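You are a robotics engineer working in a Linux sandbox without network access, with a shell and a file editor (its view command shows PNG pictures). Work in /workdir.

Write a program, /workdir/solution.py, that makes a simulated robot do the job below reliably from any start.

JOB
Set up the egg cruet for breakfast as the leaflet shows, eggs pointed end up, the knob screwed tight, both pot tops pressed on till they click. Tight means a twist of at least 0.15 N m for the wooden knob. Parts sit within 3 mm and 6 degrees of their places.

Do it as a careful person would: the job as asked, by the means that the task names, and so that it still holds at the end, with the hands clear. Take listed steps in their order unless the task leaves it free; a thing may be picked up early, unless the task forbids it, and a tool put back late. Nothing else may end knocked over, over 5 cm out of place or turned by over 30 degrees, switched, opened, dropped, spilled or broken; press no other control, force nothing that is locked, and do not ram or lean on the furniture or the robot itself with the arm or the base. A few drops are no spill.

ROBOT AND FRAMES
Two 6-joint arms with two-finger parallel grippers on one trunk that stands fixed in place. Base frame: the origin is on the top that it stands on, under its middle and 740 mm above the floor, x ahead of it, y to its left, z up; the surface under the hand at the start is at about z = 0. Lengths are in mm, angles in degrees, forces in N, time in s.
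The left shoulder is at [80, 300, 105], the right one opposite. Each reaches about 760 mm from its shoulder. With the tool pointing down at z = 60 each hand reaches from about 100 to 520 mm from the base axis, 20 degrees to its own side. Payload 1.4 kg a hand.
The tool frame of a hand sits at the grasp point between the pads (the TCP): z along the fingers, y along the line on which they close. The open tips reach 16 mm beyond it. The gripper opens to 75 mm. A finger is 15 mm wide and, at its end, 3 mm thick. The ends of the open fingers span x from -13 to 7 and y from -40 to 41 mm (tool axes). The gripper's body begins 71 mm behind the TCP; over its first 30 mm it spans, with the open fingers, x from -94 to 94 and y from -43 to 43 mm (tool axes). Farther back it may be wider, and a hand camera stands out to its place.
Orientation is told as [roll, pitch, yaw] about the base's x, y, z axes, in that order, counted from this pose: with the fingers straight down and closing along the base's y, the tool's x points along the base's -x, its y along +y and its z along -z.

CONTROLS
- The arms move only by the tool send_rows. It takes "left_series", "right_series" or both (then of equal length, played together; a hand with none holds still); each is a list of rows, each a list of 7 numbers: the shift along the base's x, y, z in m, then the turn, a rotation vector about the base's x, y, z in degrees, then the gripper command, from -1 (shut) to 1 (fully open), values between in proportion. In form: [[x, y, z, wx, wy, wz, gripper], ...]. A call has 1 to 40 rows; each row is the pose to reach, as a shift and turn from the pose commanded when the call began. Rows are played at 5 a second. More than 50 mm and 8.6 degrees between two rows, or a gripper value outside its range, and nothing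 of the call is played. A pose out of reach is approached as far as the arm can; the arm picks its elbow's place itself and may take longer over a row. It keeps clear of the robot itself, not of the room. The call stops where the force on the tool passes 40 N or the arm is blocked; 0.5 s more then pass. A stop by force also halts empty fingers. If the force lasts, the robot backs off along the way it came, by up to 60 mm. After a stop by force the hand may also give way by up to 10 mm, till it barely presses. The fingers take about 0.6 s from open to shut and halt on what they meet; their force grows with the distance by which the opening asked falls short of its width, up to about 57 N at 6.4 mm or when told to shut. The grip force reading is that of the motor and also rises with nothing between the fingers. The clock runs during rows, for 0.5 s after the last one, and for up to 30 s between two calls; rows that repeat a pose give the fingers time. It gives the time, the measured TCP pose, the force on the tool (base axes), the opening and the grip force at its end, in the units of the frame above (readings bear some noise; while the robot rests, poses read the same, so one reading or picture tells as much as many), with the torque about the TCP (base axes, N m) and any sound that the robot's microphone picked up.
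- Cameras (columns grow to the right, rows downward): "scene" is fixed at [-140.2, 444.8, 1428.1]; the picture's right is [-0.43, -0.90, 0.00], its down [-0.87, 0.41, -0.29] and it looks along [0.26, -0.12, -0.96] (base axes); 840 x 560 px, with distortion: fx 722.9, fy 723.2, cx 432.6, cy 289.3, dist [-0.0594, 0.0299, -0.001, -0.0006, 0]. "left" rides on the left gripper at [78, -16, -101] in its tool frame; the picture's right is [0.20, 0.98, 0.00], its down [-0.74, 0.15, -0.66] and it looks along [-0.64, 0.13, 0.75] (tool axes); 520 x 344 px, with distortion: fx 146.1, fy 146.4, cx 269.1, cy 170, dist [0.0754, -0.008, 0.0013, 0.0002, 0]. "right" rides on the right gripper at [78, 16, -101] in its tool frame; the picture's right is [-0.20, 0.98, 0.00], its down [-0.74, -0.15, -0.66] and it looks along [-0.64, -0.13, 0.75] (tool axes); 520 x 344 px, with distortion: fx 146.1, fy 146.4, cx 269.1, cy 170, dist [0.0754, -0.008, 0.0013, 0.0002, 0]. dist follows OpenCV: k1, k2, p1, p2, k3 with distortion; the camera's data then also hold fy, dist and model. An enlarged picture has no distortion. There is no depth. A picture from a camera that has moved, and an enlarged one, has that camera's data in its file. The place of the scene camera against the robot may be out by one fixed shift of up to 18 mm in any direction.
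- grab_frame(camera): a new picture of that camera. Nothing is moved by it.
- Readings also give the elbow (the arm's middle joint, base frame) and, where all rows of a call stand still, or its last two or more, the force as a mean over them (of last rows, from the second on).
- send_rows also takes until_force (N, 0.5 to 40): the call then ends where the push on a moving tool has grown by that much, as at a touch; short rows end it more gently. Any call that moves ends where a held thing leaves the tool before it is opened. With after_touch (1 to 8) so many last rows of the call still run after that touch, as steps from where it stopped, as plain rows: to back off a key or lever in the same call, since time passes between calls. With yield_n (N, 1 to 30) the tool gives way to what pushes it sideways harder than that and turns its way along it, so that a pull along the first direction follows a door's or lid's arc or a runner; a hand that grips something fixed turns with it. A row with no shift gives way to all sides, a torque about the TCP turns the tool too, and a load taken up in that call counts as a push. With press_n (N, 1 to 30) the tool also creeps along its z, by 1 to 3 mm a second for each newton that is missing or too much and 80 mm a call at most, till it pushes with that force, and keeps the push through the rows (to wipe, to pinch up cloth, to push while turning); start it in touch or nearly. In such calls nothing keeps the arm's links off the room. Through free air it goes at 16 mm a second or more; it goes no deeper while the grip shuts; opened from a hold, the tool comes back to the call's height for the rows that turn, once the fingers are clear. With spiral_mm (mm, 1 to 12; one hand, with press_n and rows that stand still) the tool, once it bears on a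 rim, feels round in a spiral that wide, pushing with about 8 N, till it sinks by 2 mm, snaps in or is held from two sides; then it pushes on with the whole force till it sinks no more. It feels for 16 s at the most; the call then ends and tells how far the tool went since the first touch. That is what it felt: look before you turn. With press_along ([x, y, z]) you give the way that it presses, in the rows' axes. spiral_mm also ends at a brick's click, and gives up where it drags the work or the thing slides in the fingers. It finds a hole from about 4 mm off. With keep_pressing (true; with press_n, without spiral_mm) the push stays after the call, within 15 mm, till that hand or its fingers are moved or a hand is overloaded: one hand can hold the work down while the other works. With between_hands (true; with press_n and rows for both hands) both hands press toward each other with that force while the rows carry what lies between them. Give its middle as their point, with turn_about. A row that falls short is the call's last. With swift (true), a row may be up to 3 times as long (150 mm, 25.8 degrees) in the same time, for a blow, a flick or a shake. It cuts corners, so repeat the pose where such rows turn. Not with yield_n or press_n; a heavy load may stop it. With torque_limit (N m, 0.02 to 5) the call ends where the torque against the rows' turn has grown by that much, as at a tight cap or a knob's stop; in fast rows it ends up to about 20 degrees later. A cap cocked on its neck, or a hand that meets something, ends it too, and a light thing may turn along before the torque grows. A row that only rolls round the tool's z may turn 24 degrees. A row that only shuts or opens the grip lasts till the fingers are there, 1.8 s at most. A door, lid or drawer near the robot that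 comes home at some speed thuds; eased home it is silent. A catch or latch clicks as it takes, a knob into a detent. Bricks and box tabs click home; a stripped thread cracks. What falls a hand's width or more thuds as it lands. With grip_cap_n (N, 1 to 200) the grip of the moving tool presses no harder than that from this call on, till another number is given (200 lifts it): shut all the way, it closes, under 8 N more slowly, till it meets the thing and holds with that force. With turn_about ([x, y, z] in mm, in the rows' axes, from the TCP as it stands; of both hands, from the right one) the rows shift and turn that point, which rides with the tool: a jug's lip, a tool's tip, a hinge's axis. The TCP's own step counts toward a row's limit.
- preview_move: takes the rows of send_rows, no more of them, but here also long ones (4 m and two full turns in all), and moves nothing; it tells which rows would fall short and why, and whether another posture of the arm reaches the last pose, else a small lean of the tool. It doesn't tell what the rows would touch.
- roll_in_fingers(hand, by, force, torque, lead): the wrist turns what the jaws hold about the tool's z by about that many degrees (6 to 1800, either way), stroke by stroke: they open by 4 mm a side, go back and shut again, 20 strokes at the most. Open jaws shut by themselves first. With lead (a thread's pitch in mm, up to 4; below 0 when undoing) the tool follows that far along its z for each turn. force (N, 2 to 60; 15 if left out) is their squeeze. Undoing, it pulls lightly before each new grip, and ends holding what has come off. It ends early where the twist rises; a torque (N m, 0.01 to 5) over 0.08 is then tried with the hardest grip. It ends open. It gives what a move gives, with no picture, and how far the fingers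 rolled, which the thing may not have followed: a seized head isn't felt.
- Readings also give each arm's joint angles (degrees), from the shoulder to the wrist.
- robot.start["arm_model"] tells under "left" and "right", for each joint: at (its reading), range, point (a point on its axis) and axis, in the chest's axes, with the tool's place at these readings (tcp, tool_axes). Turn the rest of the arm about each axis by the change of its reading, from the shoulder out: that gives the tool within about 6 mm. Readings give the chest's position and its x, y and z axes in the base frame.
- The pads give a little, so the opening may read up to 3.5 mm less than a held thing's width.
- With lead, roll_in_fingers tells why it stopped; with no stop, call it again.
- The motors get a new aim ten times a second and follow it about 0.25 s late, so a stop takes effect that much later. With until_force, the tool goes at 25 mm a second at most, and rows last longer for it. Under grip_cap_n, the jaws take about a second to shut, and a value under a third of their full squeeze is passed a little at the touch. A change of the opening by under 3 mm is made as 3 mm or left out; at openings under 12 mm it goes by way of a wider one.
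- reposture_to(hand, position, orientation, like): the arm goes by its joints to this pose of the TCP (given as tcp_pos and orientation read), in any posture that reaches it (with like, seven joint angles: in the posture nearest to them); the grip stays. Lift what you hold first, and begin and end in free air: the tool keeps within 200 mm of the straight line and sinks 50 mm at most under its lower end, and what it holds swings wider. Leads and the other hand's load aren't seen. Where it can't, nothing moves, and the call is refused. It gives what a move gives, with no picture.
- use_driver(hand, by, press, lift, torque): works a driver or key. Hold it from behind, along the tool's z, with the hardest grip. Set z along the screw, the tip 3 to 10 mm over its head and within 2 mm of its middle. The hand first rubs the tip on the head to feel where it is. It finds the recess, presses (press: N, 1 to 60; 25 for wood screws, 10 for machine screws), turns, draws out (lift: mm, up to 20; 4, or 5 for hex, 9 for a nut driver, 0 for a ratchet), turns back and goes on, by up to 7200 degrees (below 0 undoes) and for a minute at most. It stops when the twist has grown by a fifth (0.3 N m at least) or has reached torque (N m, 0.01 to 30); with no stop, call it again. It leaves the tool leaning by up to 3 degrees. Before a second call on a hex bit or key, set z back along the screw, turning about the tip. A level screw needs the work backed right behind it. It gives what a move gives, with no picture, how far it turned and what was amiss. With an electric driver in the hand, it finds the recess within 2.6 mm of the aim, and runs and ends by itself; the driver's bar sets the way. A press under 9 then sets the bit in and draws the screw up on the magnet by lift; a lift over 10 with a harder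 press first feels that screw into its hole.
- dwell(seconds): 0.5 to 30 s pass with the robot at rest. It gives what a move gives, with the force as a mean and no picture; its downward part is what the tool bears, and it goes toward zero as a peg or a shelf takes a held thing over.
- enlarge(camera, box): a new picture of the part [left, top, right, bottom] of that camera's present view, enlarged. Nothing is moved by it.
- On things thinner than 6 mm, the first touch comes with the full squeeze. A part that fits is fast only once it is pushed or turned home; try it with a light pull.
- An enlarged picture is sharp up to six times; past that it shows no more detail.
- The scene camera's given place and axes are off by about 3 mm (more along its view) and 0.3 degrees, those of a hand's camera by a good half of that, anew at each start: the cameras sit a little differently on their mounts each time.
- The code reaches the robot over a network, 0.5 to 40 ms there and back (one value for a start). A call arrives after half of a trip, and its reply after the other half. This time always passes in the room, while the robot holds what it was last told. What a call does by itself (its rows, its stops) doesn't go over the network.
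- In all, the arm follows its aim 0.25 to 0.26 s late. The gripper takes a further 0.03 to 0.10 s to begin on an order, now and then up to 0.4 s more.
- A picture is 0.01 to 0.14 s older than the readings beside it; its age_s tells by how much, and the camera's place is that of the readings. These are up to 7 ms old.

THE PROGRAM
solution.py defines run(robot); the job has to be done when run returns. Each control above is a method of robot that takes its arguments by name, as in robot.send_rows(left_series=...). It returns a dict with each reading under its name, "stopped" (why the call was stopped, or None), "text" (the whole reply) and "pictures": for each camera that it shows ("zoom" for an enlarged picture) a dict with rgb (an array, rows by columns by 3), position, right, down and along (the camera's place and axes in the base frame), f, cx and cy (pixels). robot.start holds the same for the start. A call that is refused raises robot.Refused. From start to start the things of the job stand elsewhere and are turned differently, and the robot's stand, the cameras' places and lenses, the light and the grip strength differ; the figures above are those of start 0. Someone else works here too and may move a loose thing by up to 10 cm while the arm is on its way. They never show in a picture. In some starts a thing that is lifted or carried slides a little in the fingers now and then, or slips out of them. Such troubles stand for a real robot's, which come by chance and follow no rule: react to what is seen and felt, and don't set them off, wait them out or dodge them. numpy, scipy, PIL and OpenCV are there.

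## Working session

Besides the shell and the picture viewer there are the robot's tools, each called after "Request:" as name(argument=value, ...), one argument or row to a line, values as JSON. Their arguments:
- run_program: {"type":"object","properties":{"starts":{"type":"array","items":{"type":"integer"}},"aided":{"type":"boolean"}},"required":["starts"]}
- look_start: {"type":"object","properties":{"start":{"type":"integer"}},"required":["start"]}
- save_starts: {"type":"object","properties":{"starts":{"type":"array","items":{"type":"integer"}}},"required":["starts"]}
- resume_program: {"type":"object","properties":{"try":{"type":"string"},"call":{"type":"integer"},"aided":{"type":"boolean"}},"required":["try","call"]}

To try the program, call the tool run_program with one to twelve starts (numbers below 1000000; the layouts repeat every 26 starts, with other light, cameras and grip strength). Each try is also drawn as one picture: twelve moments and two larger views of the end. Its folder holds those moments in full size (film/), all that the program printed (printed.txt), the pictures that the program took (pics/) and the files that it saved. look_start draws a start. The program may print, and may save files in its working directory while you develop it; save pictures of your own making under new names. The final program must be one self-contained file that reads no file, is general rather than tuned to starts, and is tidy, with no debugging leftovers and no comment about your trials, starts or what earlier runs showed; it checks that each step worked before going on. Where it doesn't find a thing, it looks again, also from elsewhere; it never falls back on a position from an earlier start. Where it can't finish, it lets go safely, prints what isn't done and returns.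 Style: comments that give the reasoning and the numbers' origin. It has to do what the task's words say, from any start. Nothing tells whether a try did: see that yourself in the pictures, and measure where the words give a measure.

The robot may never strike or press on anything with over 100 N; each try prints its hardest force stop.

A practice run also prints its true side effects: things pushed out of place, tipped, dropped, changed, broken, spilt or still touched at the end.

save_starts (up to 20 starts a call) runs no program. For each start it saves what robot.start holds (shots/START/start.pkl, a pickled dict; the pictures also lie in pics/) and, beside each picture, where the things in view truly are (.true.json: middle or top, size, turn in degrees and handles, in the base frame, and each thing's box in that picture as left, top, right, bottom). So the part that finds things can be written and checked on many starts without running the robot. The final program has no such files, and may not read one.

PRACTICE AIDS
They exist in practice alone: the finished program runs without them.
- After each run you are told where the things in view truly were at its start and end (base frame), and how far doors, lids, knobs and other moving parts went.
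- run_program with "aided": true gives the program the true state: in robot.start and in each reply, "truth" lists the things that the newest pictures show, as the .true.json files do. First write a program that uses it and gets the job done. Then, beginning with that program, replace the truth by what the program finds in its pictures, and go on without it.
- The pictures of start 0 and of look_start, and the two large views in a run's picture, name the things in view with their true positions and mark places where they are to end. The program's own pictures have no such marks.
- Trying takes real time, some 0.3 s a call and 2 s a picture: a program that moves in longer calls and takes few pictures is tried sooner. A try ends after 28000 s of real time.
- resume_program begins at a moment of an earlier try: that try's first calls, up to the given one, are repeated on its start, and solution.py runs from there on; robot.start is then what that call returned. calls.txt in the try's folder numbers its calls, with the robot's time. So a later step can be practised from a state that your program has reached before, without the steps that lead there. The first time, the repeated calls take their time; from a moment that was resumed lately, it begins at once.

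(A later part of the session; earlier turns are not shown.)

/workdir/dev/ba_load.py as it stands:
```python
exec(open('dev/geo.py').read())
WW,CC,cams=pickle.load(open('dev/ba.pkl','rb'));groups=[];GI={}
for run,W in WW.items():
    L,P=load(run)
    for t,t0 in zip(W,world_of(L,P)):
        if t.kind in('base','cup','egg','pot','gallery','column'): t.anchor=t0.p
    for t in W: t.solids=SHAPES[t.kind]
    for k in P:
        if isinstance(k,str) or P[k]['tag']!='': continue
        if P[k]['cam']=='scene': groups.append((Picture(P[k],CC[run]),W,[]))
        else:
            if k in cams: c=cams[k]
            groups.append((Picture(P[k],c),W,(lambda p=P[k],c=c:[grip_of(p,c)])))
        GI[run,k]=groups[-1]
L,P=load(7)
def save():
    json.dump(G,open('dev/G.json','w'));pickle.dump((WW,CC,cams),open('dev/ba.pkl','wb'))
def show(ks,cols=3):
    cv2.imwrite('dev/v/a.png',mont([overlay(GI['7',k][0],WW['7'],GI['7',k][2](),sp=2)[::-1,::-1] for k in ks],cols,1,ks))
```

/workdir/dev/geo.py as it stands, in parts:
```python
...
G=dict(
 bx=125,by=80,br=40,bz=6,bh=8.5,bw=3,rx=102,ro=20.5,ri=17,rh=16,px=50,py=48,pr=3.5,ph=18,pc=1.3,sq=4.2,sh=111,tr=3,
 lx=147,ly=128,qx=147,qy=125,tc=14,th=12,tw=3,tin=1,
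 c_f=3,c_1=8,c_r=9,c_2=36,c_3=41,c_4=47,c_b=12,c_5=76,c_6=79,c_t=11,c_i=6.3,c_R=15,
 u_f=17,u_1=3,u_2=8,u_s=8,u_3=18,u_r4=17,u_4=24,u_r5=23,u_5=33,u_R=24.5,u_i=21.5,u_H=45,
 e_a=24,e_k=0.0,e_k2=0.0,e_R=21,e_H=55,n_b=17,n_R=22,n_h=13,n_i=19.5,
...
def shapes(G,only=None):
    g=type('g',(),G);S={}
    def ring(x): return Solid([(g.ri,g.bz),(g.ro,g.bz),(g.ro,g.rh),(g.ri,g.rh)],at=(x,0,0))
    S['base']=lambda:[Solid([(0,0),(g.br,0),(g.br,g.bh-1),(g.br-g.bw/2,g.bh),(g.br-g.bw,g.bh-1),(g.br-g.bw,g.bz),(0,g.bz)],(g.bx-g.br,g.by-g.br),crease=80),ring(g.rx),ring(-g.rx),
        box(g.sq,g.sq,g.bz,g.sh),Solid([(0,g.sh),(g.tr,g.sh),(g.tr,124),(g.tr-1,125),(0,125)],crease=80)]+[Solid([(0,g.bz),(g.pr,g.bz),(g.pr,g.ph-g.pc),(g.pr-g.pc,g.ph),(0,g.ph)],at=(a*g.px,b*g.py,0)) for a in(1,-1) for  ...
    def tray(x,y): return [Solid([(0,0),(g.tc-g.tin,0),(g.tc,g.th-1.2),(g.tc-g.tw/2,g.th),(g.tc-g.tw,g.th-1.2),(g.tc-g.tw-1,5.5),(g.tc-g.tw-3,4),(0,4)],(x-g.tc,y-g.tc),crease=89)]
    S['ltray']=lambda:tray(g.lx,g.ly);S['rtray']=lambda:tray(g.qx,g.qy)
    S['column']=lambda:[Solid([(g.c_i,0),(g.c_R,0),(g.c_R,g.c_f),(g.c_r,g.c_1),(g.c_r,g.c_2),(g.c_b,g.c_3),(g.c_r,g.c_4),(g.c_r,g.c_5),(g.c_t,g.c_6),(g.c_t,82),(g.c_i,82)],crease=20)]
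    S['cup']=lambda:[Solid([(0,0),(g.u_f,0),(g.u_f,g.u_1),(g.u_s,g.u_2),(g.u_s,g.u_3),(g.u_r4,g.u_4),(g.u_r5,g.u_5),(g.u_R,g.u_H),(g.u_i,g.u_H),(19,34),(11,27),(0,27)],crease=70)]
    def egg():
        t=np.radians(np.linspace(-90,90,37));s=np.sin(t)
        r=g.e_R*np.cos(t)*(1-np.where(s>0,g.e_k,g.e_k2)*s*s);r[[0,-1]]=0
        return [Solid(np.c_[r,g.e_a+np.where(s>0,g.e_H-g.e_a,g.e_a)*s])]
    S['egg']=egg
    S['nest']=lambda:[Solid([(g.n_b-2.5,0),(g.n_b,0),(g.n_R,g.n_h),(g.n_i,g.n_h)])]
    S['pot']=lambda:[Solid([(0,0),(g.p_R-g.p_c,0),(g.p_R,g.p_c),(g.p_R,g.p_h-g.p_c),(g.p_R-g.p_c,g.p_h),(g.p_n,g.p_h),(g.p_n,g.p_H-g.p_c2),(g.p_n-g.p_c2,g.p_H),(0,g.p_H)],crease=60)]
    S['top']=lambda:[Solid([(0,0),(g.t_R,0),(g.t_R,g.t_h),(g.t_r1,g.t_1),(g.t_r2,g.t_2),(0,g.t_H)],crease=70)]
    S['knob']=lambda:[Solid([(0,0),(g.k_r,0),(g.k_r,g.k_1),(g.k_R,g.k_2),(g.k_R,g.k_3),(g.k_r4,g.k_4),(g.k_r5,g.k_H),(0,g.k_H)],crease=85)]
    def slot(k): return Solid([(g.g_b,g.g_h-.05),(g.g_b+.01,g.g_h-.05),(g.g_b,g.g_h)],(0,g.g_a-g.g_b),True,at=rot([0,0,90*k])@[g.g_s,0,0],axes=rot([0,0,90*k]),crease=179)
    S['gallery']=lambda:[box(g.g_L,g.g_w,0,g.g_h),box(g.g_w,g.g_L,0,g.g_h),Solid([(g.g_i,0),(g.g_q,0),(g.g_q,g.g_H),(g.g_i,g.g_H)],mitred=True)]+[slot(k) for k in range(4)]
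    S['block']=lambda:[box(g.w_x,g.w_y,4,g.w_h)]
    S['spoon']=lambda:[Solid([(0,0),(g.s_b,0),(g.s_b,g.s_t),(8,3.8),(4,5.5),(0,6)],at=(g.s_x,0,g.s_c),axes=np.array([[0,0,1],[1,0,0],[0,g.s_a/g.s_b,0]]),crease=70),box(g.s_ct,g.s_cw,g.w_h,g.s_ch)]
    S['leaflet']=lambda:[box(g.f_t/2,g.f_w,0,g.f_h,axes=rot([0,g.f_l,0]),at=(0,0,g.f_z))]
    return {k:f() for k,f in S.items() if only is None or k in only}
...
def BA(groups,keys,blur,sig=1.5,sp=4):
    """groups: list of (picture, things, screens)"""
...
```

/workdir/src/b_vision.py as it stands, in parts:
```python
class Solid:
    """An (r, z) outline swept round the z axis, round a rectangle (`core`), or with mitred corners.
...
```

View /workdir/dev/v/a.png

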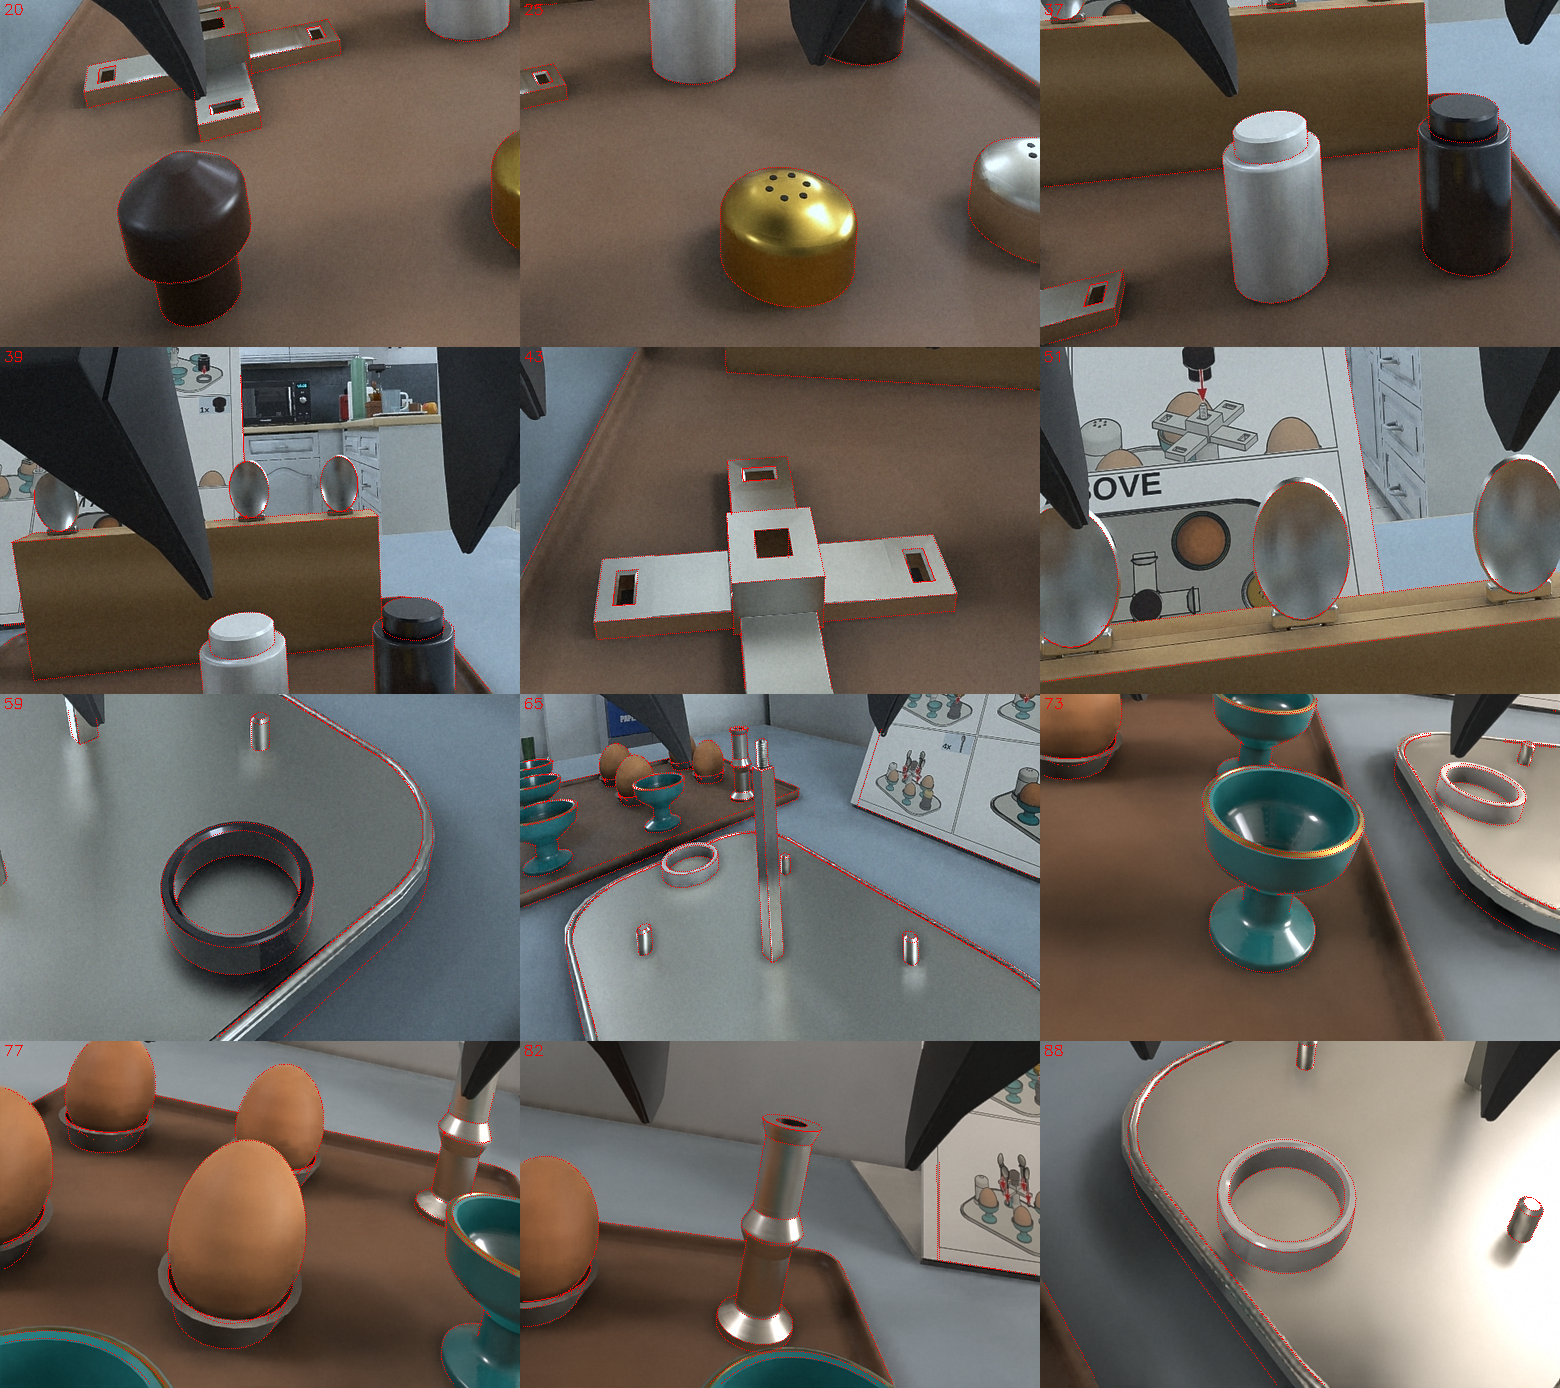

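```bash
cd /workdir; rm -f dev/v/[ab].png; python3 - <<'E'
s=open('dev/geo.py').read()
s=s.replace("Solid([(0,0),(g.br,0),(g.br,g.bh-1),(g.br-g.bw/2,g.bh),(g.br-g.bw,g.bh-1),","Solid([(0,g.b0),(g.br,g.b0),(g.br,g.bh-1),(g.br-g.bw/2,g.bh),(g.br-g.bw,g.bh-1),").replace("bx=125,","b0=8,u_r6=24.2,u_6=40,bx=125,")
s=s.replace("(g.u_r5,g.u_5),(g.u_R","(g.u_r5,g.u_5),(g.u_r6,g.u_6),(g.u_R")
open('dev/geo.py','w').write(s)
E
cat > dev/t5.py <<'E'
exec(open('dev/ba_load.py').read())
G.update(bz=14,bh=16,rh=23,f_w=215,f_h=308,f_z=1,n_R=22.3,n_i=19.3,n_h=12,n_b=17,s_t=1.2,s_ct=1.7,s_ch=83,s_cw=8,s_x=-2.2,s_b=11,s_a=16,c_6=79.5,u_i=21.5)
fixed='c_R e_R e_H p_R p_H g_L g_H u_H f_t tw bw s_t'.split()
keys=[k for k in G if k not in fixed]
BA(groups,keys,(3,2,1.5,1),sig=.2)
for o in (0.0,0.5):
    for (run,k),g in GI.items(): g[0].centre=g[0].centre-o
    BA(groups,keys,(1,1,.6,.6),sig=.2)
    print(o,{k:round(G[k],2) for k in keys})
    if o==0: save()
show([51,56,59,92,64,83])
E
time python3 dev/t5.py
```

```text
3 0.77
2 0.745
1.5 0.72
1 0.671
1 0.673
1 0.673
0.6 0.589
0.6 0.589
0.0 {'b0': 7.76, 'u_r6': 23.9, 'u_6': 40.88, 'bx': 124.36, 'by': 79.5, 'br': 45.62, 'bz': 14.17, 'bh': 15.15, 'rx': 97.91, 'ro': 19.7, 'ri': 16.49, 'rh': 23.31, 'px': 47.98, 'py': 47.93, 'pr': 3.47, 'ph': 26.98, 'pc': 1.22, 'sq': 3.74, 'sh': 111.46, 'tr': 2.8, 'lx': 150.07, 'ly': 130.24, 'qx': 150.24, 'qy': 130.09, 'tc': 12.43, 'th': 10.36, 'tin': 1.8, 'c_f': 2.95, 'c_1': 8.34, 'c_r': 8.8, 'c_2': 37.72, 'c_3': 40.53, 'c_4': 48.02, 'c_b': 12.09, 'c_5': 75.89, 'c_6': 81.93, 'c_t': 11.04, 'c_i': 5.79, 'u_f': 16.82, 'u_1': 3.11, 'u_2': 8.94, 'u_s': 7.65, 'u_3': 19.42, 'u_r4': 16.02, 'u_4': 26.7, 'u_r5': 22.19, 'u_5': 33.01, 'u_R': 24.22, 'u_i': 21.29, 'e_a': 23.83, 'e_k': 0.08, 'e_k2': 0.05, 'n_b': 16.16, 'n_R':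 22.46, 'n_h': 11.73, 'n_i': 19.39, 'p_h': 46.0, 'p_c': 1.07, 'p_n': 12.02, 'p_c2': 1.18, 't_R': 15.96, 't_h': 12.75, 't_r1': 14.52, 't_1': 15.86, 't_r2': 9.05, 't_2': 19.37, 't_H': 20.0, 'k_r': 8.88, 'k_1': 13.68, 'k_R': 12.85, 'k_2': 16.16, 'k_3': 26.83, 'k_r4': 12.49, 'k_4': 27.89, 'k_r5': 3.46, 'k_H': 35.23, 'g_w': 8.99, 'g_h': 6.0, 'g_q': 10.56, 'g_i': 4.11, 'g_s': 35.99, 'g_a': 5.0, 'g_b': 2.68, 'w_x': 10.92, 'w_y': 94.79, 'w_h': 79.63, 's_c': 97.62, 's_a': 15.6, 's_b': 10.49, 's_x': -2.05, 's_cw': 7.3, 's_ct': 1.86, 's_ch': 79.68, 'f_w': 210.45, 'f_h': 301.66, 'f_l': 29.82, 'f_z': 1.08}
1 0.678
1 0.678
0.6 0.597
0.6 0.598
0.5 {'b0': 7.85, 'u_r6': 23.98, 'u_6': 41.26, 'bx': 124.36, 'by': 79.46, 'br': 45.56, 'bz': 14.25, 'bh': 15.25, 'rx': 97.92, 'ro': 19.7, 'ri': 16.5, 'rh': 23.38, 'px': 47.98, 'py': 47.92, 'pr': 3.48, 'ph': 27.09, 'pc': 1.24, 'sq': 3.74, 'sh': 111.52, 'tr': 2.83, 'lx': 150.1, 'ly': 130.2, 'qx': 150.24, 'qy': 130.07, 'tc': 12.39, 'th': 10.38, 'tin': 1.79, 'c_f': 2.93, 'c_1': 8.32, 'c_r': 8.8, 'c_2': 37.68, 'c_3': 40.51, 'c_4': 48.01, 'c_b': 12.09, 'c_5': 75.88, 'c_6': 81.92, 'c_t': 11.03, 'c_i': 5.79, 'u_f': 16.84, 'u_1': 3.1, 'u_2': 9.45, 'u_s': 7.65, 'u_3': 19.5, 'u_r4': 16.13, 'u_4': 26.68, 'u_r5': 22.21, 'u_5': 33.02, 'u_R': 24.24, 'u_i': 21.3, 'e_a': 23.87, 'e_k': 0.08, 'e_k2': 0.05, 'n_b': 16.15, 'n_R': 22.46, 'n_h': 11.75, 'n_i': 19.39, 'p_h': 45.94, 'p_c': 1.02, 'p_n': 12.03, 'p_c2': 1.25, 't_R': 15.97, 't_h': 12.71, 't_r1': 14.52, 't_1': 15.84, 't_r2': 8.96, 't_2': 19.4, 't_H': 20.0, 'k_r': 8.92, 'k_1': 13.64, 'k_R': 12.85, 'k_2': 16.01, 'k_3': 26.62, 'k_r4': 12.58, 'k_4': 27.65, 'k_r5': 3.34, 'k_H': 35.2, 'g_w': 8.99, 'g_h': 5.97, 'g_q': 10.56, 'g_i': 4.11, 'g_s': 35.99, 'g_a': 5.0, 'g_b': 2.67, 'w_x': 10.92, 'w_y': 94.74, 'w_h': 79.65, 's_c':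 97.63, 's_a': 15.61, 's_b': 10.5, 's_x': -2.04, 's_cw': 7.22, 's_ct': 1.87, 's_ch': 79.7, 'f_w': 210.5, 'f_h': 301.49, 'f_l': 29.83, 'f_z': 1.2}
real	1m6.516s
user	1m16.891s
sys	0m0.991s
```

View /workdir/dev/v/a.png

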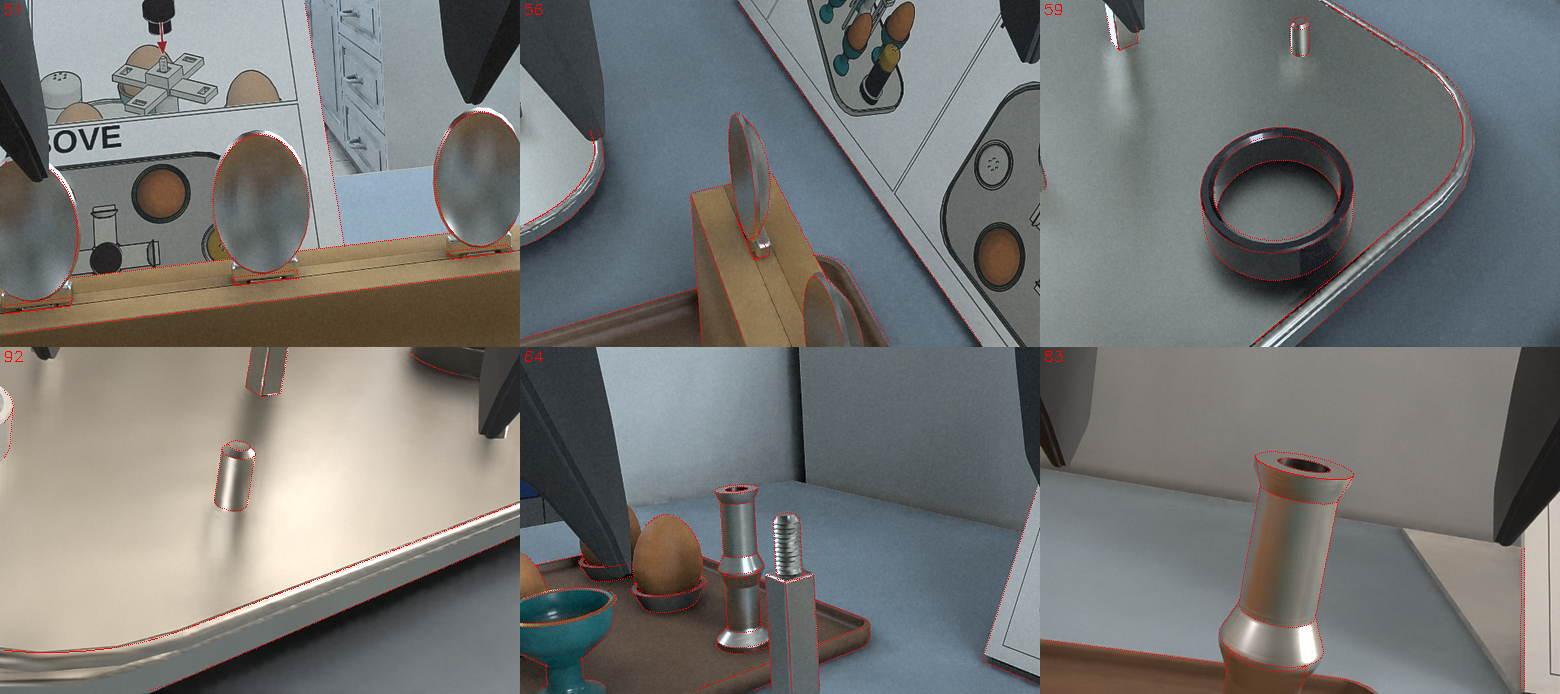

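```bash
cd /workdir; ls; ls src dev runs; wc -l src/* dev/*.py
```

```text
dev
pics
runs
shots
solution.py
src
start0
dev:
G.json
ba.pkl
ba_load.py
basic.py
e1.py
e2.py
e3.py
geo.py
load.py
mont.py
rec.py
t1.py
t2.py
t3.py
t4.py
t5.py
v
view.py

runs:
002_start1
004_start15
005_start16
006_start17
006_start5
006_start7
006_start8
007_start16

src:
a_kin.py
b_vision.py
   76 src/a_kin.py
  299 src/b_vision.py
   19 dev/ba_load.py
   44 dev/basic.py
   36 dev/e1.py
   10 dev/e2.py
   44 dev/e3.py
  137 dev/geo.py
   27 dev/load.py
   12 dev/mont.py
   15 dev/rec.py
   11 dev/t1.py
   15 dev/t2.py
    9 dev/t3.py
   31 dev/t4.py
   11 dev/t5.py
    7 dev/view.py
  803 total
```

```bash
cd /workdir; cat src/a_kin.py src/b_vision.py
```

```text
import numpy as np
import cv2
from scipy import linalg, ndimage, optimize
from scipy.spatial import ConvexHull
from scipy.spatial.transform import Rotation

UP = np.array([0.0, 0.0, 1.0])
DOWN_TOOL = np.diag([-1.0, 1.0, -1.0])
SIDE = {"left": 1.0, "right": -1.0}


def rot(vector):
    """Rotation matrix of a rotation vector in degrees."""
    return cv2.Rodrigues(np.radians(np.asarray(vector, float)))[0]


def rotvec(matrix):
    return np.degrees(Rotation.from_matrix(matrix).as_rotvec())


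def unit(v):
    v = np.asarray(v, float)
    return v / np.maximum(np.linalg.norm(v, axis=-1, keepdims=True), 1e-12)


def wrap(angle, period=360.0):
    return (angle + period / 2) % period - period / 2


def tool_axes(yaw, lean):
    """Jaws closing level; the fingers point down and lean toward the heading `yaw`."""
    return rot([0, 0, yaw]) @ rot([0, -lean, 0]) @ DOWN_TOOL


UPPER, FORE, FORE_BEND = 264.0, 252.24, 13.76
LOW = np.array([-148.0, -88.0, 2.0, -88.0, -88.0, -118.0])
HIGH = np.array([148.0, 118.0, 175.0, 88.0, 88.0, 118.0])


def joints_for(hand, p, R):
    w = p - 166.25 * R[:, 2] - 44.0 * R[:, 0] - [60.0, 300.0 * SIDE[hand], 105.0]
    swing = np.degrees(np.arctan2(w[1], w[0]))
    M = rot([0, 0, -swing]) @ R @ DOWN_TOOL
    pitch = np.arctan2(M[0, 2], M[2, 2])
    tilt = np.degrees(np.arcsin(np.clip(-M[1, 2], -1, 1)))
    roll = np.degrees(np.arctan2(M[1, 0], M[1, 1]))
    r = np.hypot(w[0], w[1]) - 20.0 + 74.0 * np.sin(pitch)
    z = w[2] + 74.0 * np.cos(pitch)
    d = np.hypot(r, z)
    if not 30.0 < d < UPPER + FORE:
        return None
    bend = np.degrees(np.arccos((d * d - UPPER ** 2 - FORE ** 2) / (2 * UPPER * FORE)))
    shoulder = np.degrees(np.arctan2(r, z) - np.arccos((d * d + UPPER ** 2 - FORE ** 2) / (2 * d * UPPER)))
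    elbow = bend + FORE_BEND
    return np.array([swing, shoulder, elbow, 180.0 + np.degrees(pitch) - shoulder - elbow, tilt, roll])


def links(hand, q):
    """Points on the six axes, the axes, and the tool's pose."""
    steps = [(60.0, 300.0 * SIDE[hand], 105.0), (20, 0, 0), (0, 0, 264), (245, 0, 60), (0, 0, -74), (0, 0, 0)]
    axes = np.eye(3)[[2, 1, 1, 1, 0, 2]]
    p, R, P, A = np.zeros(3), np.eye(3), [], []
    for step, axis, angle in zip(steps, axes, q - np.array([0, 0, 90, 90, 0, 0])):
        p = p + R @ step
        P.append(p)
        A.append(R @ axis)
        R = R @ rot(axis * angle)
    return np.array(P), np.array(A), p + R @ [-44.0, 0.0, -166.25], R @ DOWN_TOOL


def slack(hand, p, R):
    """Degrees left to the nearest joint stop or to the stretched elbow."""
    q = joints_for(hand, np.asarray(p, float), R)
    if q is None:
        return -99.0
    return min((q - LOW).min(), (HIGH - q).min(), (q[2] - FORE_BEND - 10.0) / 3)


class Solid:
    """An (r, z) outline swept round the z axis, round a rectangle (`core`), or with mitred corners.

    The outline runs anticlockwise: out along the bottom, up the side, in along the top.
    """

    def __init__(self, outline, core=(0.0, 0.0), mitred=False, at=(0, 0, 0), axes=np.eye(3), crease=40.0):
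        self.outline = np.array(outline, float)
        self.core, self.mitred = np.array(core, float), mitred
        self.at, self.inverse = np.array(at, float), np.linalg.inv(axes)
        corners = np.array([[1, 1], [-1, 1], [-1, -1], [1, -1]], float)
        if mitred:
            centres, spokes = corners * self.core, corners
        else:
            quarter = np.linspace(0, np.pi / 2, 18, endpoint=bool(self.core.any()))
            angles = np.concatenate([quarter + k * np.pi / 2 for k in range(4)])
            centres, spokes = np.repeat(corners * self.core, 18, axis=0), np.c_[np.cos(angles), np.sin(angles)]
        r, z = self.outline.T
        xy = centres + r[:, None, None] * spokes
        mesh = np.dstack([xy, np.repeat(z[:, None], len(spokes), 1)]) @ np.transpose(axes) + self.at
        dr, dz = (np.roll(self.outline, -1, 0) - self.outline).T
        out = unit(spokes + np.roll(spokes, -1, 0))
        normal = unit(np.dstack([dz[:, None, None] * out, np.repeat(-dr[:, None], len(out), 1)]) @ self.inverse)
        ring = np.repeat((r > 0)[:, None], len(out), 1)
        meridian = ring | np.roll(ring, -1, 0)
        a = np.r_[mesh[ring], mesh[meridian]]
        b = np.r_[np.roll(mesh, -1, 1)[ring], np.roll(mesh, -1, 0)[meridian]]
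        n1 = np.r_[normal[ring], normal[meridian]]
        n2 = np.r_[np.roll(normal, 1, 0)[ring], np.roll(normal, 1, 1)[meridian]]
        bend = np.degrees(np.arccos(np.clip((n1 * n2).sum(1), -1, 1)))
        pieces = np.ceil(np.linalg.norm(b - a, axis=1) / 9.7).astype(int) * (bend > 0.01)
        i = np.repeat(np.arange(len(a)), pieces)
        self.step = (b - a)[i] / pieces[i, None]
        self.start = a[i] + self.step * (np.arange(len(i)) - np.repeat(np.cumsum(pieces) - pieces, pieces))[:, None]
        self.n1, self.n2, self.sharp = n1[i], n2[i], bend[i] > crease
        self.low, self.high = mesh.min((0, 1)), mesh.max((0, 1))
        self.table = None

    def edges(self, eye):
        """Indices of the edge pieces that are outline or a visible crease from `eye`."""
        sight = eye - self.start
        front1, front2 = (sight * self.n1).sum(1) > 0, (sight * self.n2).sum(1) > 0
        return np.flatnonzero((front1 != front2) | (self.sharp & front1))

    def distance(self, points):
        """Signed distance, read from a table over (r, z) with 0.2 mm cells."""
        if self.table is None:
            self.z0 = self.outline[:, 1].min() - 4.0
            size = ((self.outline.max(0) + 4.0 - [0, self.z0]) * 5).astype(int)
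            mask = np.zeros(size[::-1], np.uint8)
            cv2.fillPoly(mask, [np.round((self.outline - [0, self.z0]) * 5).astype(np.int32)], 1)
            self.table = (ndimage.distance_transform_edt(1 - mask) - np.maximum(ndimage.distance_transform_edt(mask) - 1, 0)) / 5
        p = (points - self.at) @ self.inverse.T
        x, y = np.maximum(np.abs(p[..., 0]) - self.core[0], 0), np.maximum(np.abs(p[..., 1]) - self.core[1], 0)
        r, z = (np.maximum(x, y) if self.mitred else np.hypot(x, y)) * 5, (p[..., 2] - self.z0) * 5
        ri, zi = np.minimum(r, self.table.shape[1] - 1), np.clip(z, 0, self.table.shape[0] - 1)
        return self.table[(zi + 0.5).astype(int), (ri + 0.5).astype(int)] + np.hypot(r - ri, z - zi) / 5


class Hull:
    """A convex solid that only hides things or gets in their way."""

    def __init__(self, points):
        self.points = np.array(points, float)
        self.planes = np.unique(ConvexHull(self.points).equations.round(6), axis=0)
        self.low, self.high = self.points.min(0), self.points.max(0)

    def distance(self, points):
        return (points @ self.planes[:, :3].T + self.planes[:, 3]).max(-1)


def box(half_x, half_y, z0, z1, **more):
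    r = min(half_x, half_y)
    return Solid([(0, z0), (r, z0), (r, z1), (0, z1)], (half_x - r, half_y - r), True, **more)


def blocked(solid, points, eye, margin):
    """Which sight lines from `points` to `eye` pass through the solid, grown by `margin`."""
    ray = eye - points
    ray[ray == 0] = 1e-9
    grow = max(margin, 0.0)
    t1, t2 = (solid.low - grow - points) / ray, (solid.high + grow - points) / ray
    enter, leave = np.maximum(np.minimum(t1, t2).max(1), 0), np.minimum(np.maximum(t1, t2).min(1), 1)
    hit = leave > enter
    if hit.any():
        t = enter[hit, None] + (leave - enter)[hit, None] * np.linspace(0.02, 0.98, 28)
        hit[hit] = solid.distance(points[hit, None] + t[..., None] * ray[hit, None]).min(1) < margin
    return hit


class Thing:
    """Solids with a pose. `doubt` is how far that may be off: x, y, z in mm, then the turns in degrees."""

    def __init__(self, kind, p=(0, 0, 0), R=np.eye(3), doubt=(0.0,) * 6, solids=None, margin=-0.3):
        self.kind, self.p, self.R = kind, np.array(p, float), np.array(R, float)
        self.doubt, self.margin = np.array(doubt, float), margin
        self.solids = solids or SHAPES[kind]
        self.parent = None
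        self.score, self.count = 0.0, 0

    def local(self, points):
        return (points - self.p) @ self.R

    def world(self, points):
        return np.asarray(points, float) @ self.R.T + self.p

    @property
    def yaw(self):
        return np.degrees(np.arctan2(self.R[1, 0], self.R[0, 0]))

    def hides(self, points, eye):
        points, eye = self.local(points), self.local(eye)
        return np.any([blocked(s, points, eye, self.margin) for s in self.solids], axis=0)

    def distance(self, points):
        points = self.local(points)
        return np.min([s.distance(points) for s in self.solids], axis=0)


class Picture:
    """One image and its lens. `camera` is the pose, shared by pictures taken from one place."""

    def __init__(self, data, camera):
        self.rgb, self.camera = np.asarray(data["rgb"]), camera
        self.f = np.array([data["f"], data.get("fy", data["f"])], float)
        self.centre = np.array([data["cx"], data["cy"]], float) - PIXEL_ORIGIN
        self.dist = np.array(data.get("dist", np.zeros(5)), float)
        self.size = np.array(self.rgb.shape[1::-1])
        self.maps = {}
        # A root makes edges in dark and bright parts count alike; colour counts extra, as shine hardly alters it.
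        r, g, b = cv2.split(np.sqrt(cv2.GaussianBlur(self.rgb.astype(np.float32), (0, 0), 0.8) + 12.0) * 22.0)
        self.image = cv2.merge([(r + g + b) / 3, 1.1 * (r - g), 0.6 * (r + g - 2 * b)])

    def project(self, points):
        p = self.camera.local(points)
        depth = np.maximum(p[..., 2], 1.0)
        x, y = p[..., 0] / depth, p[..., 1] / depth
        k1, k2, p1, p2, k3 = self.dist
        # The lens polynomial folds back beyond the picture's corners.
        r2 = np.minimum(x * x + y * y, 0.3 * ((self.size / self.f) ** 2).sum())
        gain = 1 + r2 * (k1 + r2 * (k2 + r2 * k3)) + np.clip(2 * p1 * y + 2 * p2 * x, -0.05, 0.05)
        return np.stack([x * gain + p2 * r2, y * gain + p1 * r2], -1) * self.f + self.centre

    def holds(self, pixels, border=3):
        return ((pixels > border) & (pixels < self.size - 1 - border)).all(-1)

    def sample(self, pixels, image=None):
        maps = np.clip(pixels, -9, 3000).astype(np.float32)
        return cv2.remap(self.image if image is None else image, maps, None, cv2.INTER_LINEAR, borderMode=cv2.BORDER_REPLICATE)

    def edge_maps(self, slop):
        """For eight directions: is there such an edge within `slop` pixels, more than is usual around here?"""
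        if slop not in self.maps:
            gx, gy = (cv2.Scharr(self.image, -1, *order, scale=1 / 32) for order in ((1, 0), (0, 1)))
            xx, yy, xy = (gx * gx).sum(2), (gy * gy).sum(2), (gx * gy).sum(2)
            power, angle = np.hypot(xx - yy, 2 * xy), np.degrees(np.arctan2(2 * xy, xx - yy)) / 2
            clear = power / (power + 3.5 ** 2 + 0.5 * cv2.dilate(power, np.ones((3, 3)))) * 1.5
            maps = []
            for k in range(8):
                m = (clear * np.exp(-(wrap(angle - 22.5 * k, 180.0) / 22.0) ** 2)).astype(np.float32)
                m = cv2.dilate(m, cv2.getStructuringElement(cv2.MORPH_ELLIPSE, (2 * slop - 1,) * 2))
                maps.append(np.pad(cv2.GaussianBlur(m, (0, 0), 0.6 * slop) - 0.7 * cv2.blur(m, (10 * slop + 5,) * 2), 1))
            self.maps[slop] = np.array(maps)
        return self.maps[slop]

    def outline(self, thing, spacing):
        """Points every `spacing` pixels on the thing's edges, with their directions, in its own frame."""
        eye = thing.local(self.camera.p)
        chosen = [s.edges(eye) for s in thing.solids]
        start = np.concatenate([s.start[i] for s, i in zip(thing.solids, chosen)])
        step = np.concatenate([s.step[i] for s, i in zip(thing.solids, chosen)])
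        a, b = self.project(thing.world(start)), self.project(thing.world(start + step))
        length = np.linalg.norm(b - a, axis=1) * (self.holds(a, -25) & self.holds(b, -25))
        end = np.cumsum(length)
        marks = np.arange(spacing / 2, end[-1], spacing)
        i = np.searchsorted(end, marks)
        self.picked = (chosen, i, 1 - (end[i] - marks) / length[i])  #DEV
        return start[i] + step[i] * (1 - (end[i] - marks) / length[i])[:, None], unit(step[i])


class Edges:
    """The visible model edges of some things in one picture."""

    def __init__(self, picture, things, screens, spacing=4.0):
        self.picture, self.things = picture, things
        parts = [picture.outline(t, spacing) for t in things]
        owner = np.concatenate([np.full(len(p), k) for k, (p, _) in enumerate(parts)])
        local = np.concatenate([p for p, _ in parts])
        world = np.concatenate([t.world(p) for t, (p, _) in zip(things, parts)])
        along = np.concatenate([d @ t.R.T for t, (_, d) in zip(things, parts)])
        pixels = picture.project(world)
        seen = picture.holds(pixels)
        for screen in dict.fromkeys(list(things) + list(screens)):
            if seen.any():
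                seen[seen] = ~screen.hides(world[seen], picture.camera.p)
        self.seen = seen
        self.owner, self.local, self.pixels = owner[seen], local[seen], pixels[seen]
        self.along = unit(picture.project(world[seen] + 0.2 * along[seen]) - self.pixels)
        self.across = self.along[:, ::-1] * [1, -1]

    def world(self):
        R, p = np.array([t.R for t in self.things]), np.array([t.p for t in self.things])
        return np.einsum("nij,nj->ni", R[self.owner], self.local) + p[self.owner]

    def support(self, pixels, slop):
        """How well the edges would fit at other pixels; one figure for each set of them."""
        maps = self.picture.edge_maps(slop)
        way = np.round(np.degrees(np.arctan2(self.across[:, 1], self.across[:, 0])) / 22.5).astype(int) % 8
        cell = np.clip(pixels + 1.5, 0, self.picture.size + 1).astype(int)
        return maps[way, cell[..., 1], cell[..., 0]].mean(-1)

    def measure(self, reach):
        """For each point the clearest picture edges within `reach` pixels that run the same way."""
        steps = np.arange(-reach - 1.5, reach + 1.6, 0.5)
        line = self.pixels[:, None] + steps[:, None] * self.across[:, None]
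        strips = [self.picture.sample(line + k * self.along[:, None]) for k in (-1.5, 0.0, 1.5)]
        mean = sum(strips) / 3
        slope = np.linalg.norm(mean[:, 2:] - mean[:, :-2], axis=2)
        skew = np.linalg.norm(strips[2] - strips[0], axis=2)[:, 1:-1] / 3
        before, here, after = slope[:, :-2], slope[:, 1:-1], slope[:, 2:]
        clear = here ** 2 / (here ** 2 + 3.0 ** 2) * np.exp(-(skew[:, 1:-1] / (0.45 * here + 0.5)) ** 2)
        clear *= (here >= before) & (here > after)
        place = steps[2:-2] + 0.25 * (after - before) / np.maximum(2 * here - before - after, 1e-6)
        best = np.argsort(-clear, axis=1)[:, :5]
        self.clear, self.place = np.take_along_axis(clear, best, 1), np.take_along_axis(place, best, 1)
        self.place[self.clear == 0] = 0.0


def fit(pictures, things, screens=(), blur=(3.0, 1.5, 0.8)):
    """Moves cameras and things, each within its doubt, till the model's edges lie on the pictures'.

    `blur` is how many pixels off an edge may lie, round by round. Returns the share of edges that were found.
    """
    cameras = list(dict.fromkeys(p.camera for p in pictures))
    bodies = list(dict.fromkeys(list(things) + cameras + [t.parent for t in things if t.parent]))
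    spread = linalg.block_diag(*[np.diag(b.doubt) if b.doubt.ndim == 1 else b.doubt for b in bodies])
    spread = spread[:, spread.any(0)]
    state = np.zeros(spread.shape[1])
    for width in blur:
        sets = [e for e in (Edges(p, things, screens) for p in pictures) if len(e.owner)]
        for edges in sets:
            edges.measure(np.ceil(2.5 * width + 1))
        for _ in range(5):
            H, g = np.eye(len(state)), -state
            found, count = np.zeros(len(things)), np.zeros(len(things))
            for edges in sets:
                picture, points = edges.picture, edges.world()
                pixels = picture.project(points)
                pull = np.stack([((picture.project(points + 0.1 * d) - pixels) * edges.across).sum(1) * 10 for d in np.eye(3)], 1)
                miss = edges.place - ((pixels - edges.pixels) * edges.across).sum(1)[:, None]
                # The shapes are known to about 0.12 mm, which counts where a pixel is smaller than that.
                variance = width ** 2 + (0.12 * np.linalg.norm(pull, axis=1)) ** 2
                match = edges.clear * np.exp(-0.5 * miss ** 2 / variance[:, None])
                weight = match.sum(1) / (match.sum(1) + 0.25)
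                miss = (match ** 2 * miss).sum(1) / np.maximum((match ** 2).sum(1), 1e-12)
                J = np.zeros((len(points), 6 * len(bodies)))
                for k, body in enumerate(bodies):
                    sign = np.array([body in (t, t.parent) for t in things])[edges.owner] - float(body is picture.camera)
                    rows = sign != 0
                    J[rows, 6 * k:6 * k + 6] = sign[rows, None] * np.c_[pull[rows], np.radians(np.cross(points[rows] - body.p, pull[rows]))]
                J = J @ spread
                number = np.bincount(edges.owner, minlength=len(things))
                found += np.bincount(edges.owner, match.max(1), len(things))
                count += number
                # Neighbouring points err together, so a long outline doesn't count in proportion.
                weight /= variance * np.sqrt(1 + number[edges.owner] / 40)
                H, g = H + J.T @ (J * weight[:, None]), g + J.T @ (weight * miss)
            change = np.linalg.solve(H, g)
            state = state + change
            for body, move in zip(bodies, (spread @ change).reshape(-1, 6)):
                turn, origin = rot(move[3:]), body.p.copy()
                for rider in [body] + [t for t in things if t.parent is body]:
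                    rider.p, rider.R = origin + move[:3] + turn @ (rider.p - origin), turn @ rider.R
    covariance = spread @ np.linalg.solve(H, spread.T)
    for k, body in enumerate(bodies):
        body.covariance = covariance[6 * k:6 * k + 6, 6 * k:6 * k + 6]
    for thing, hits, number in zip(things, found, count):
        thing.score, thing.count = hits / max(number, 1), number
    return found.sum() / max(count.sum(), 1)


def grid(*axes):
    return np.stack(np.meshgrid(*axes, indexing="ij"), -1).reshape(-1, len(axes))


def swivel_search(picture, things, screens, pivot, span):
    """The likeliest turns of the camera about `pivot`, up to `span` degrees about each axis."""
    edges = Edges(picture, things, screens, spacing=5.0)
    arm = edges.world() - pivot
    flow = np.array([picture.project(pivot + arm @ rot(d)) - edges.pixels for d in np.eye(3)])
    turns = grid(*[np.arange(-span, span + 0.1, 1.0)] * 3)
    score = edges.support(edges.pixels + np.tensordot(turns, flow, 1), 3)
    best = []
    for _ in range(4):
        best.append(turns[np.argmax(score)])
        score[np.linalg.norm(turns - best[-1], axis=1) < 2.5] = -9
    return best
```

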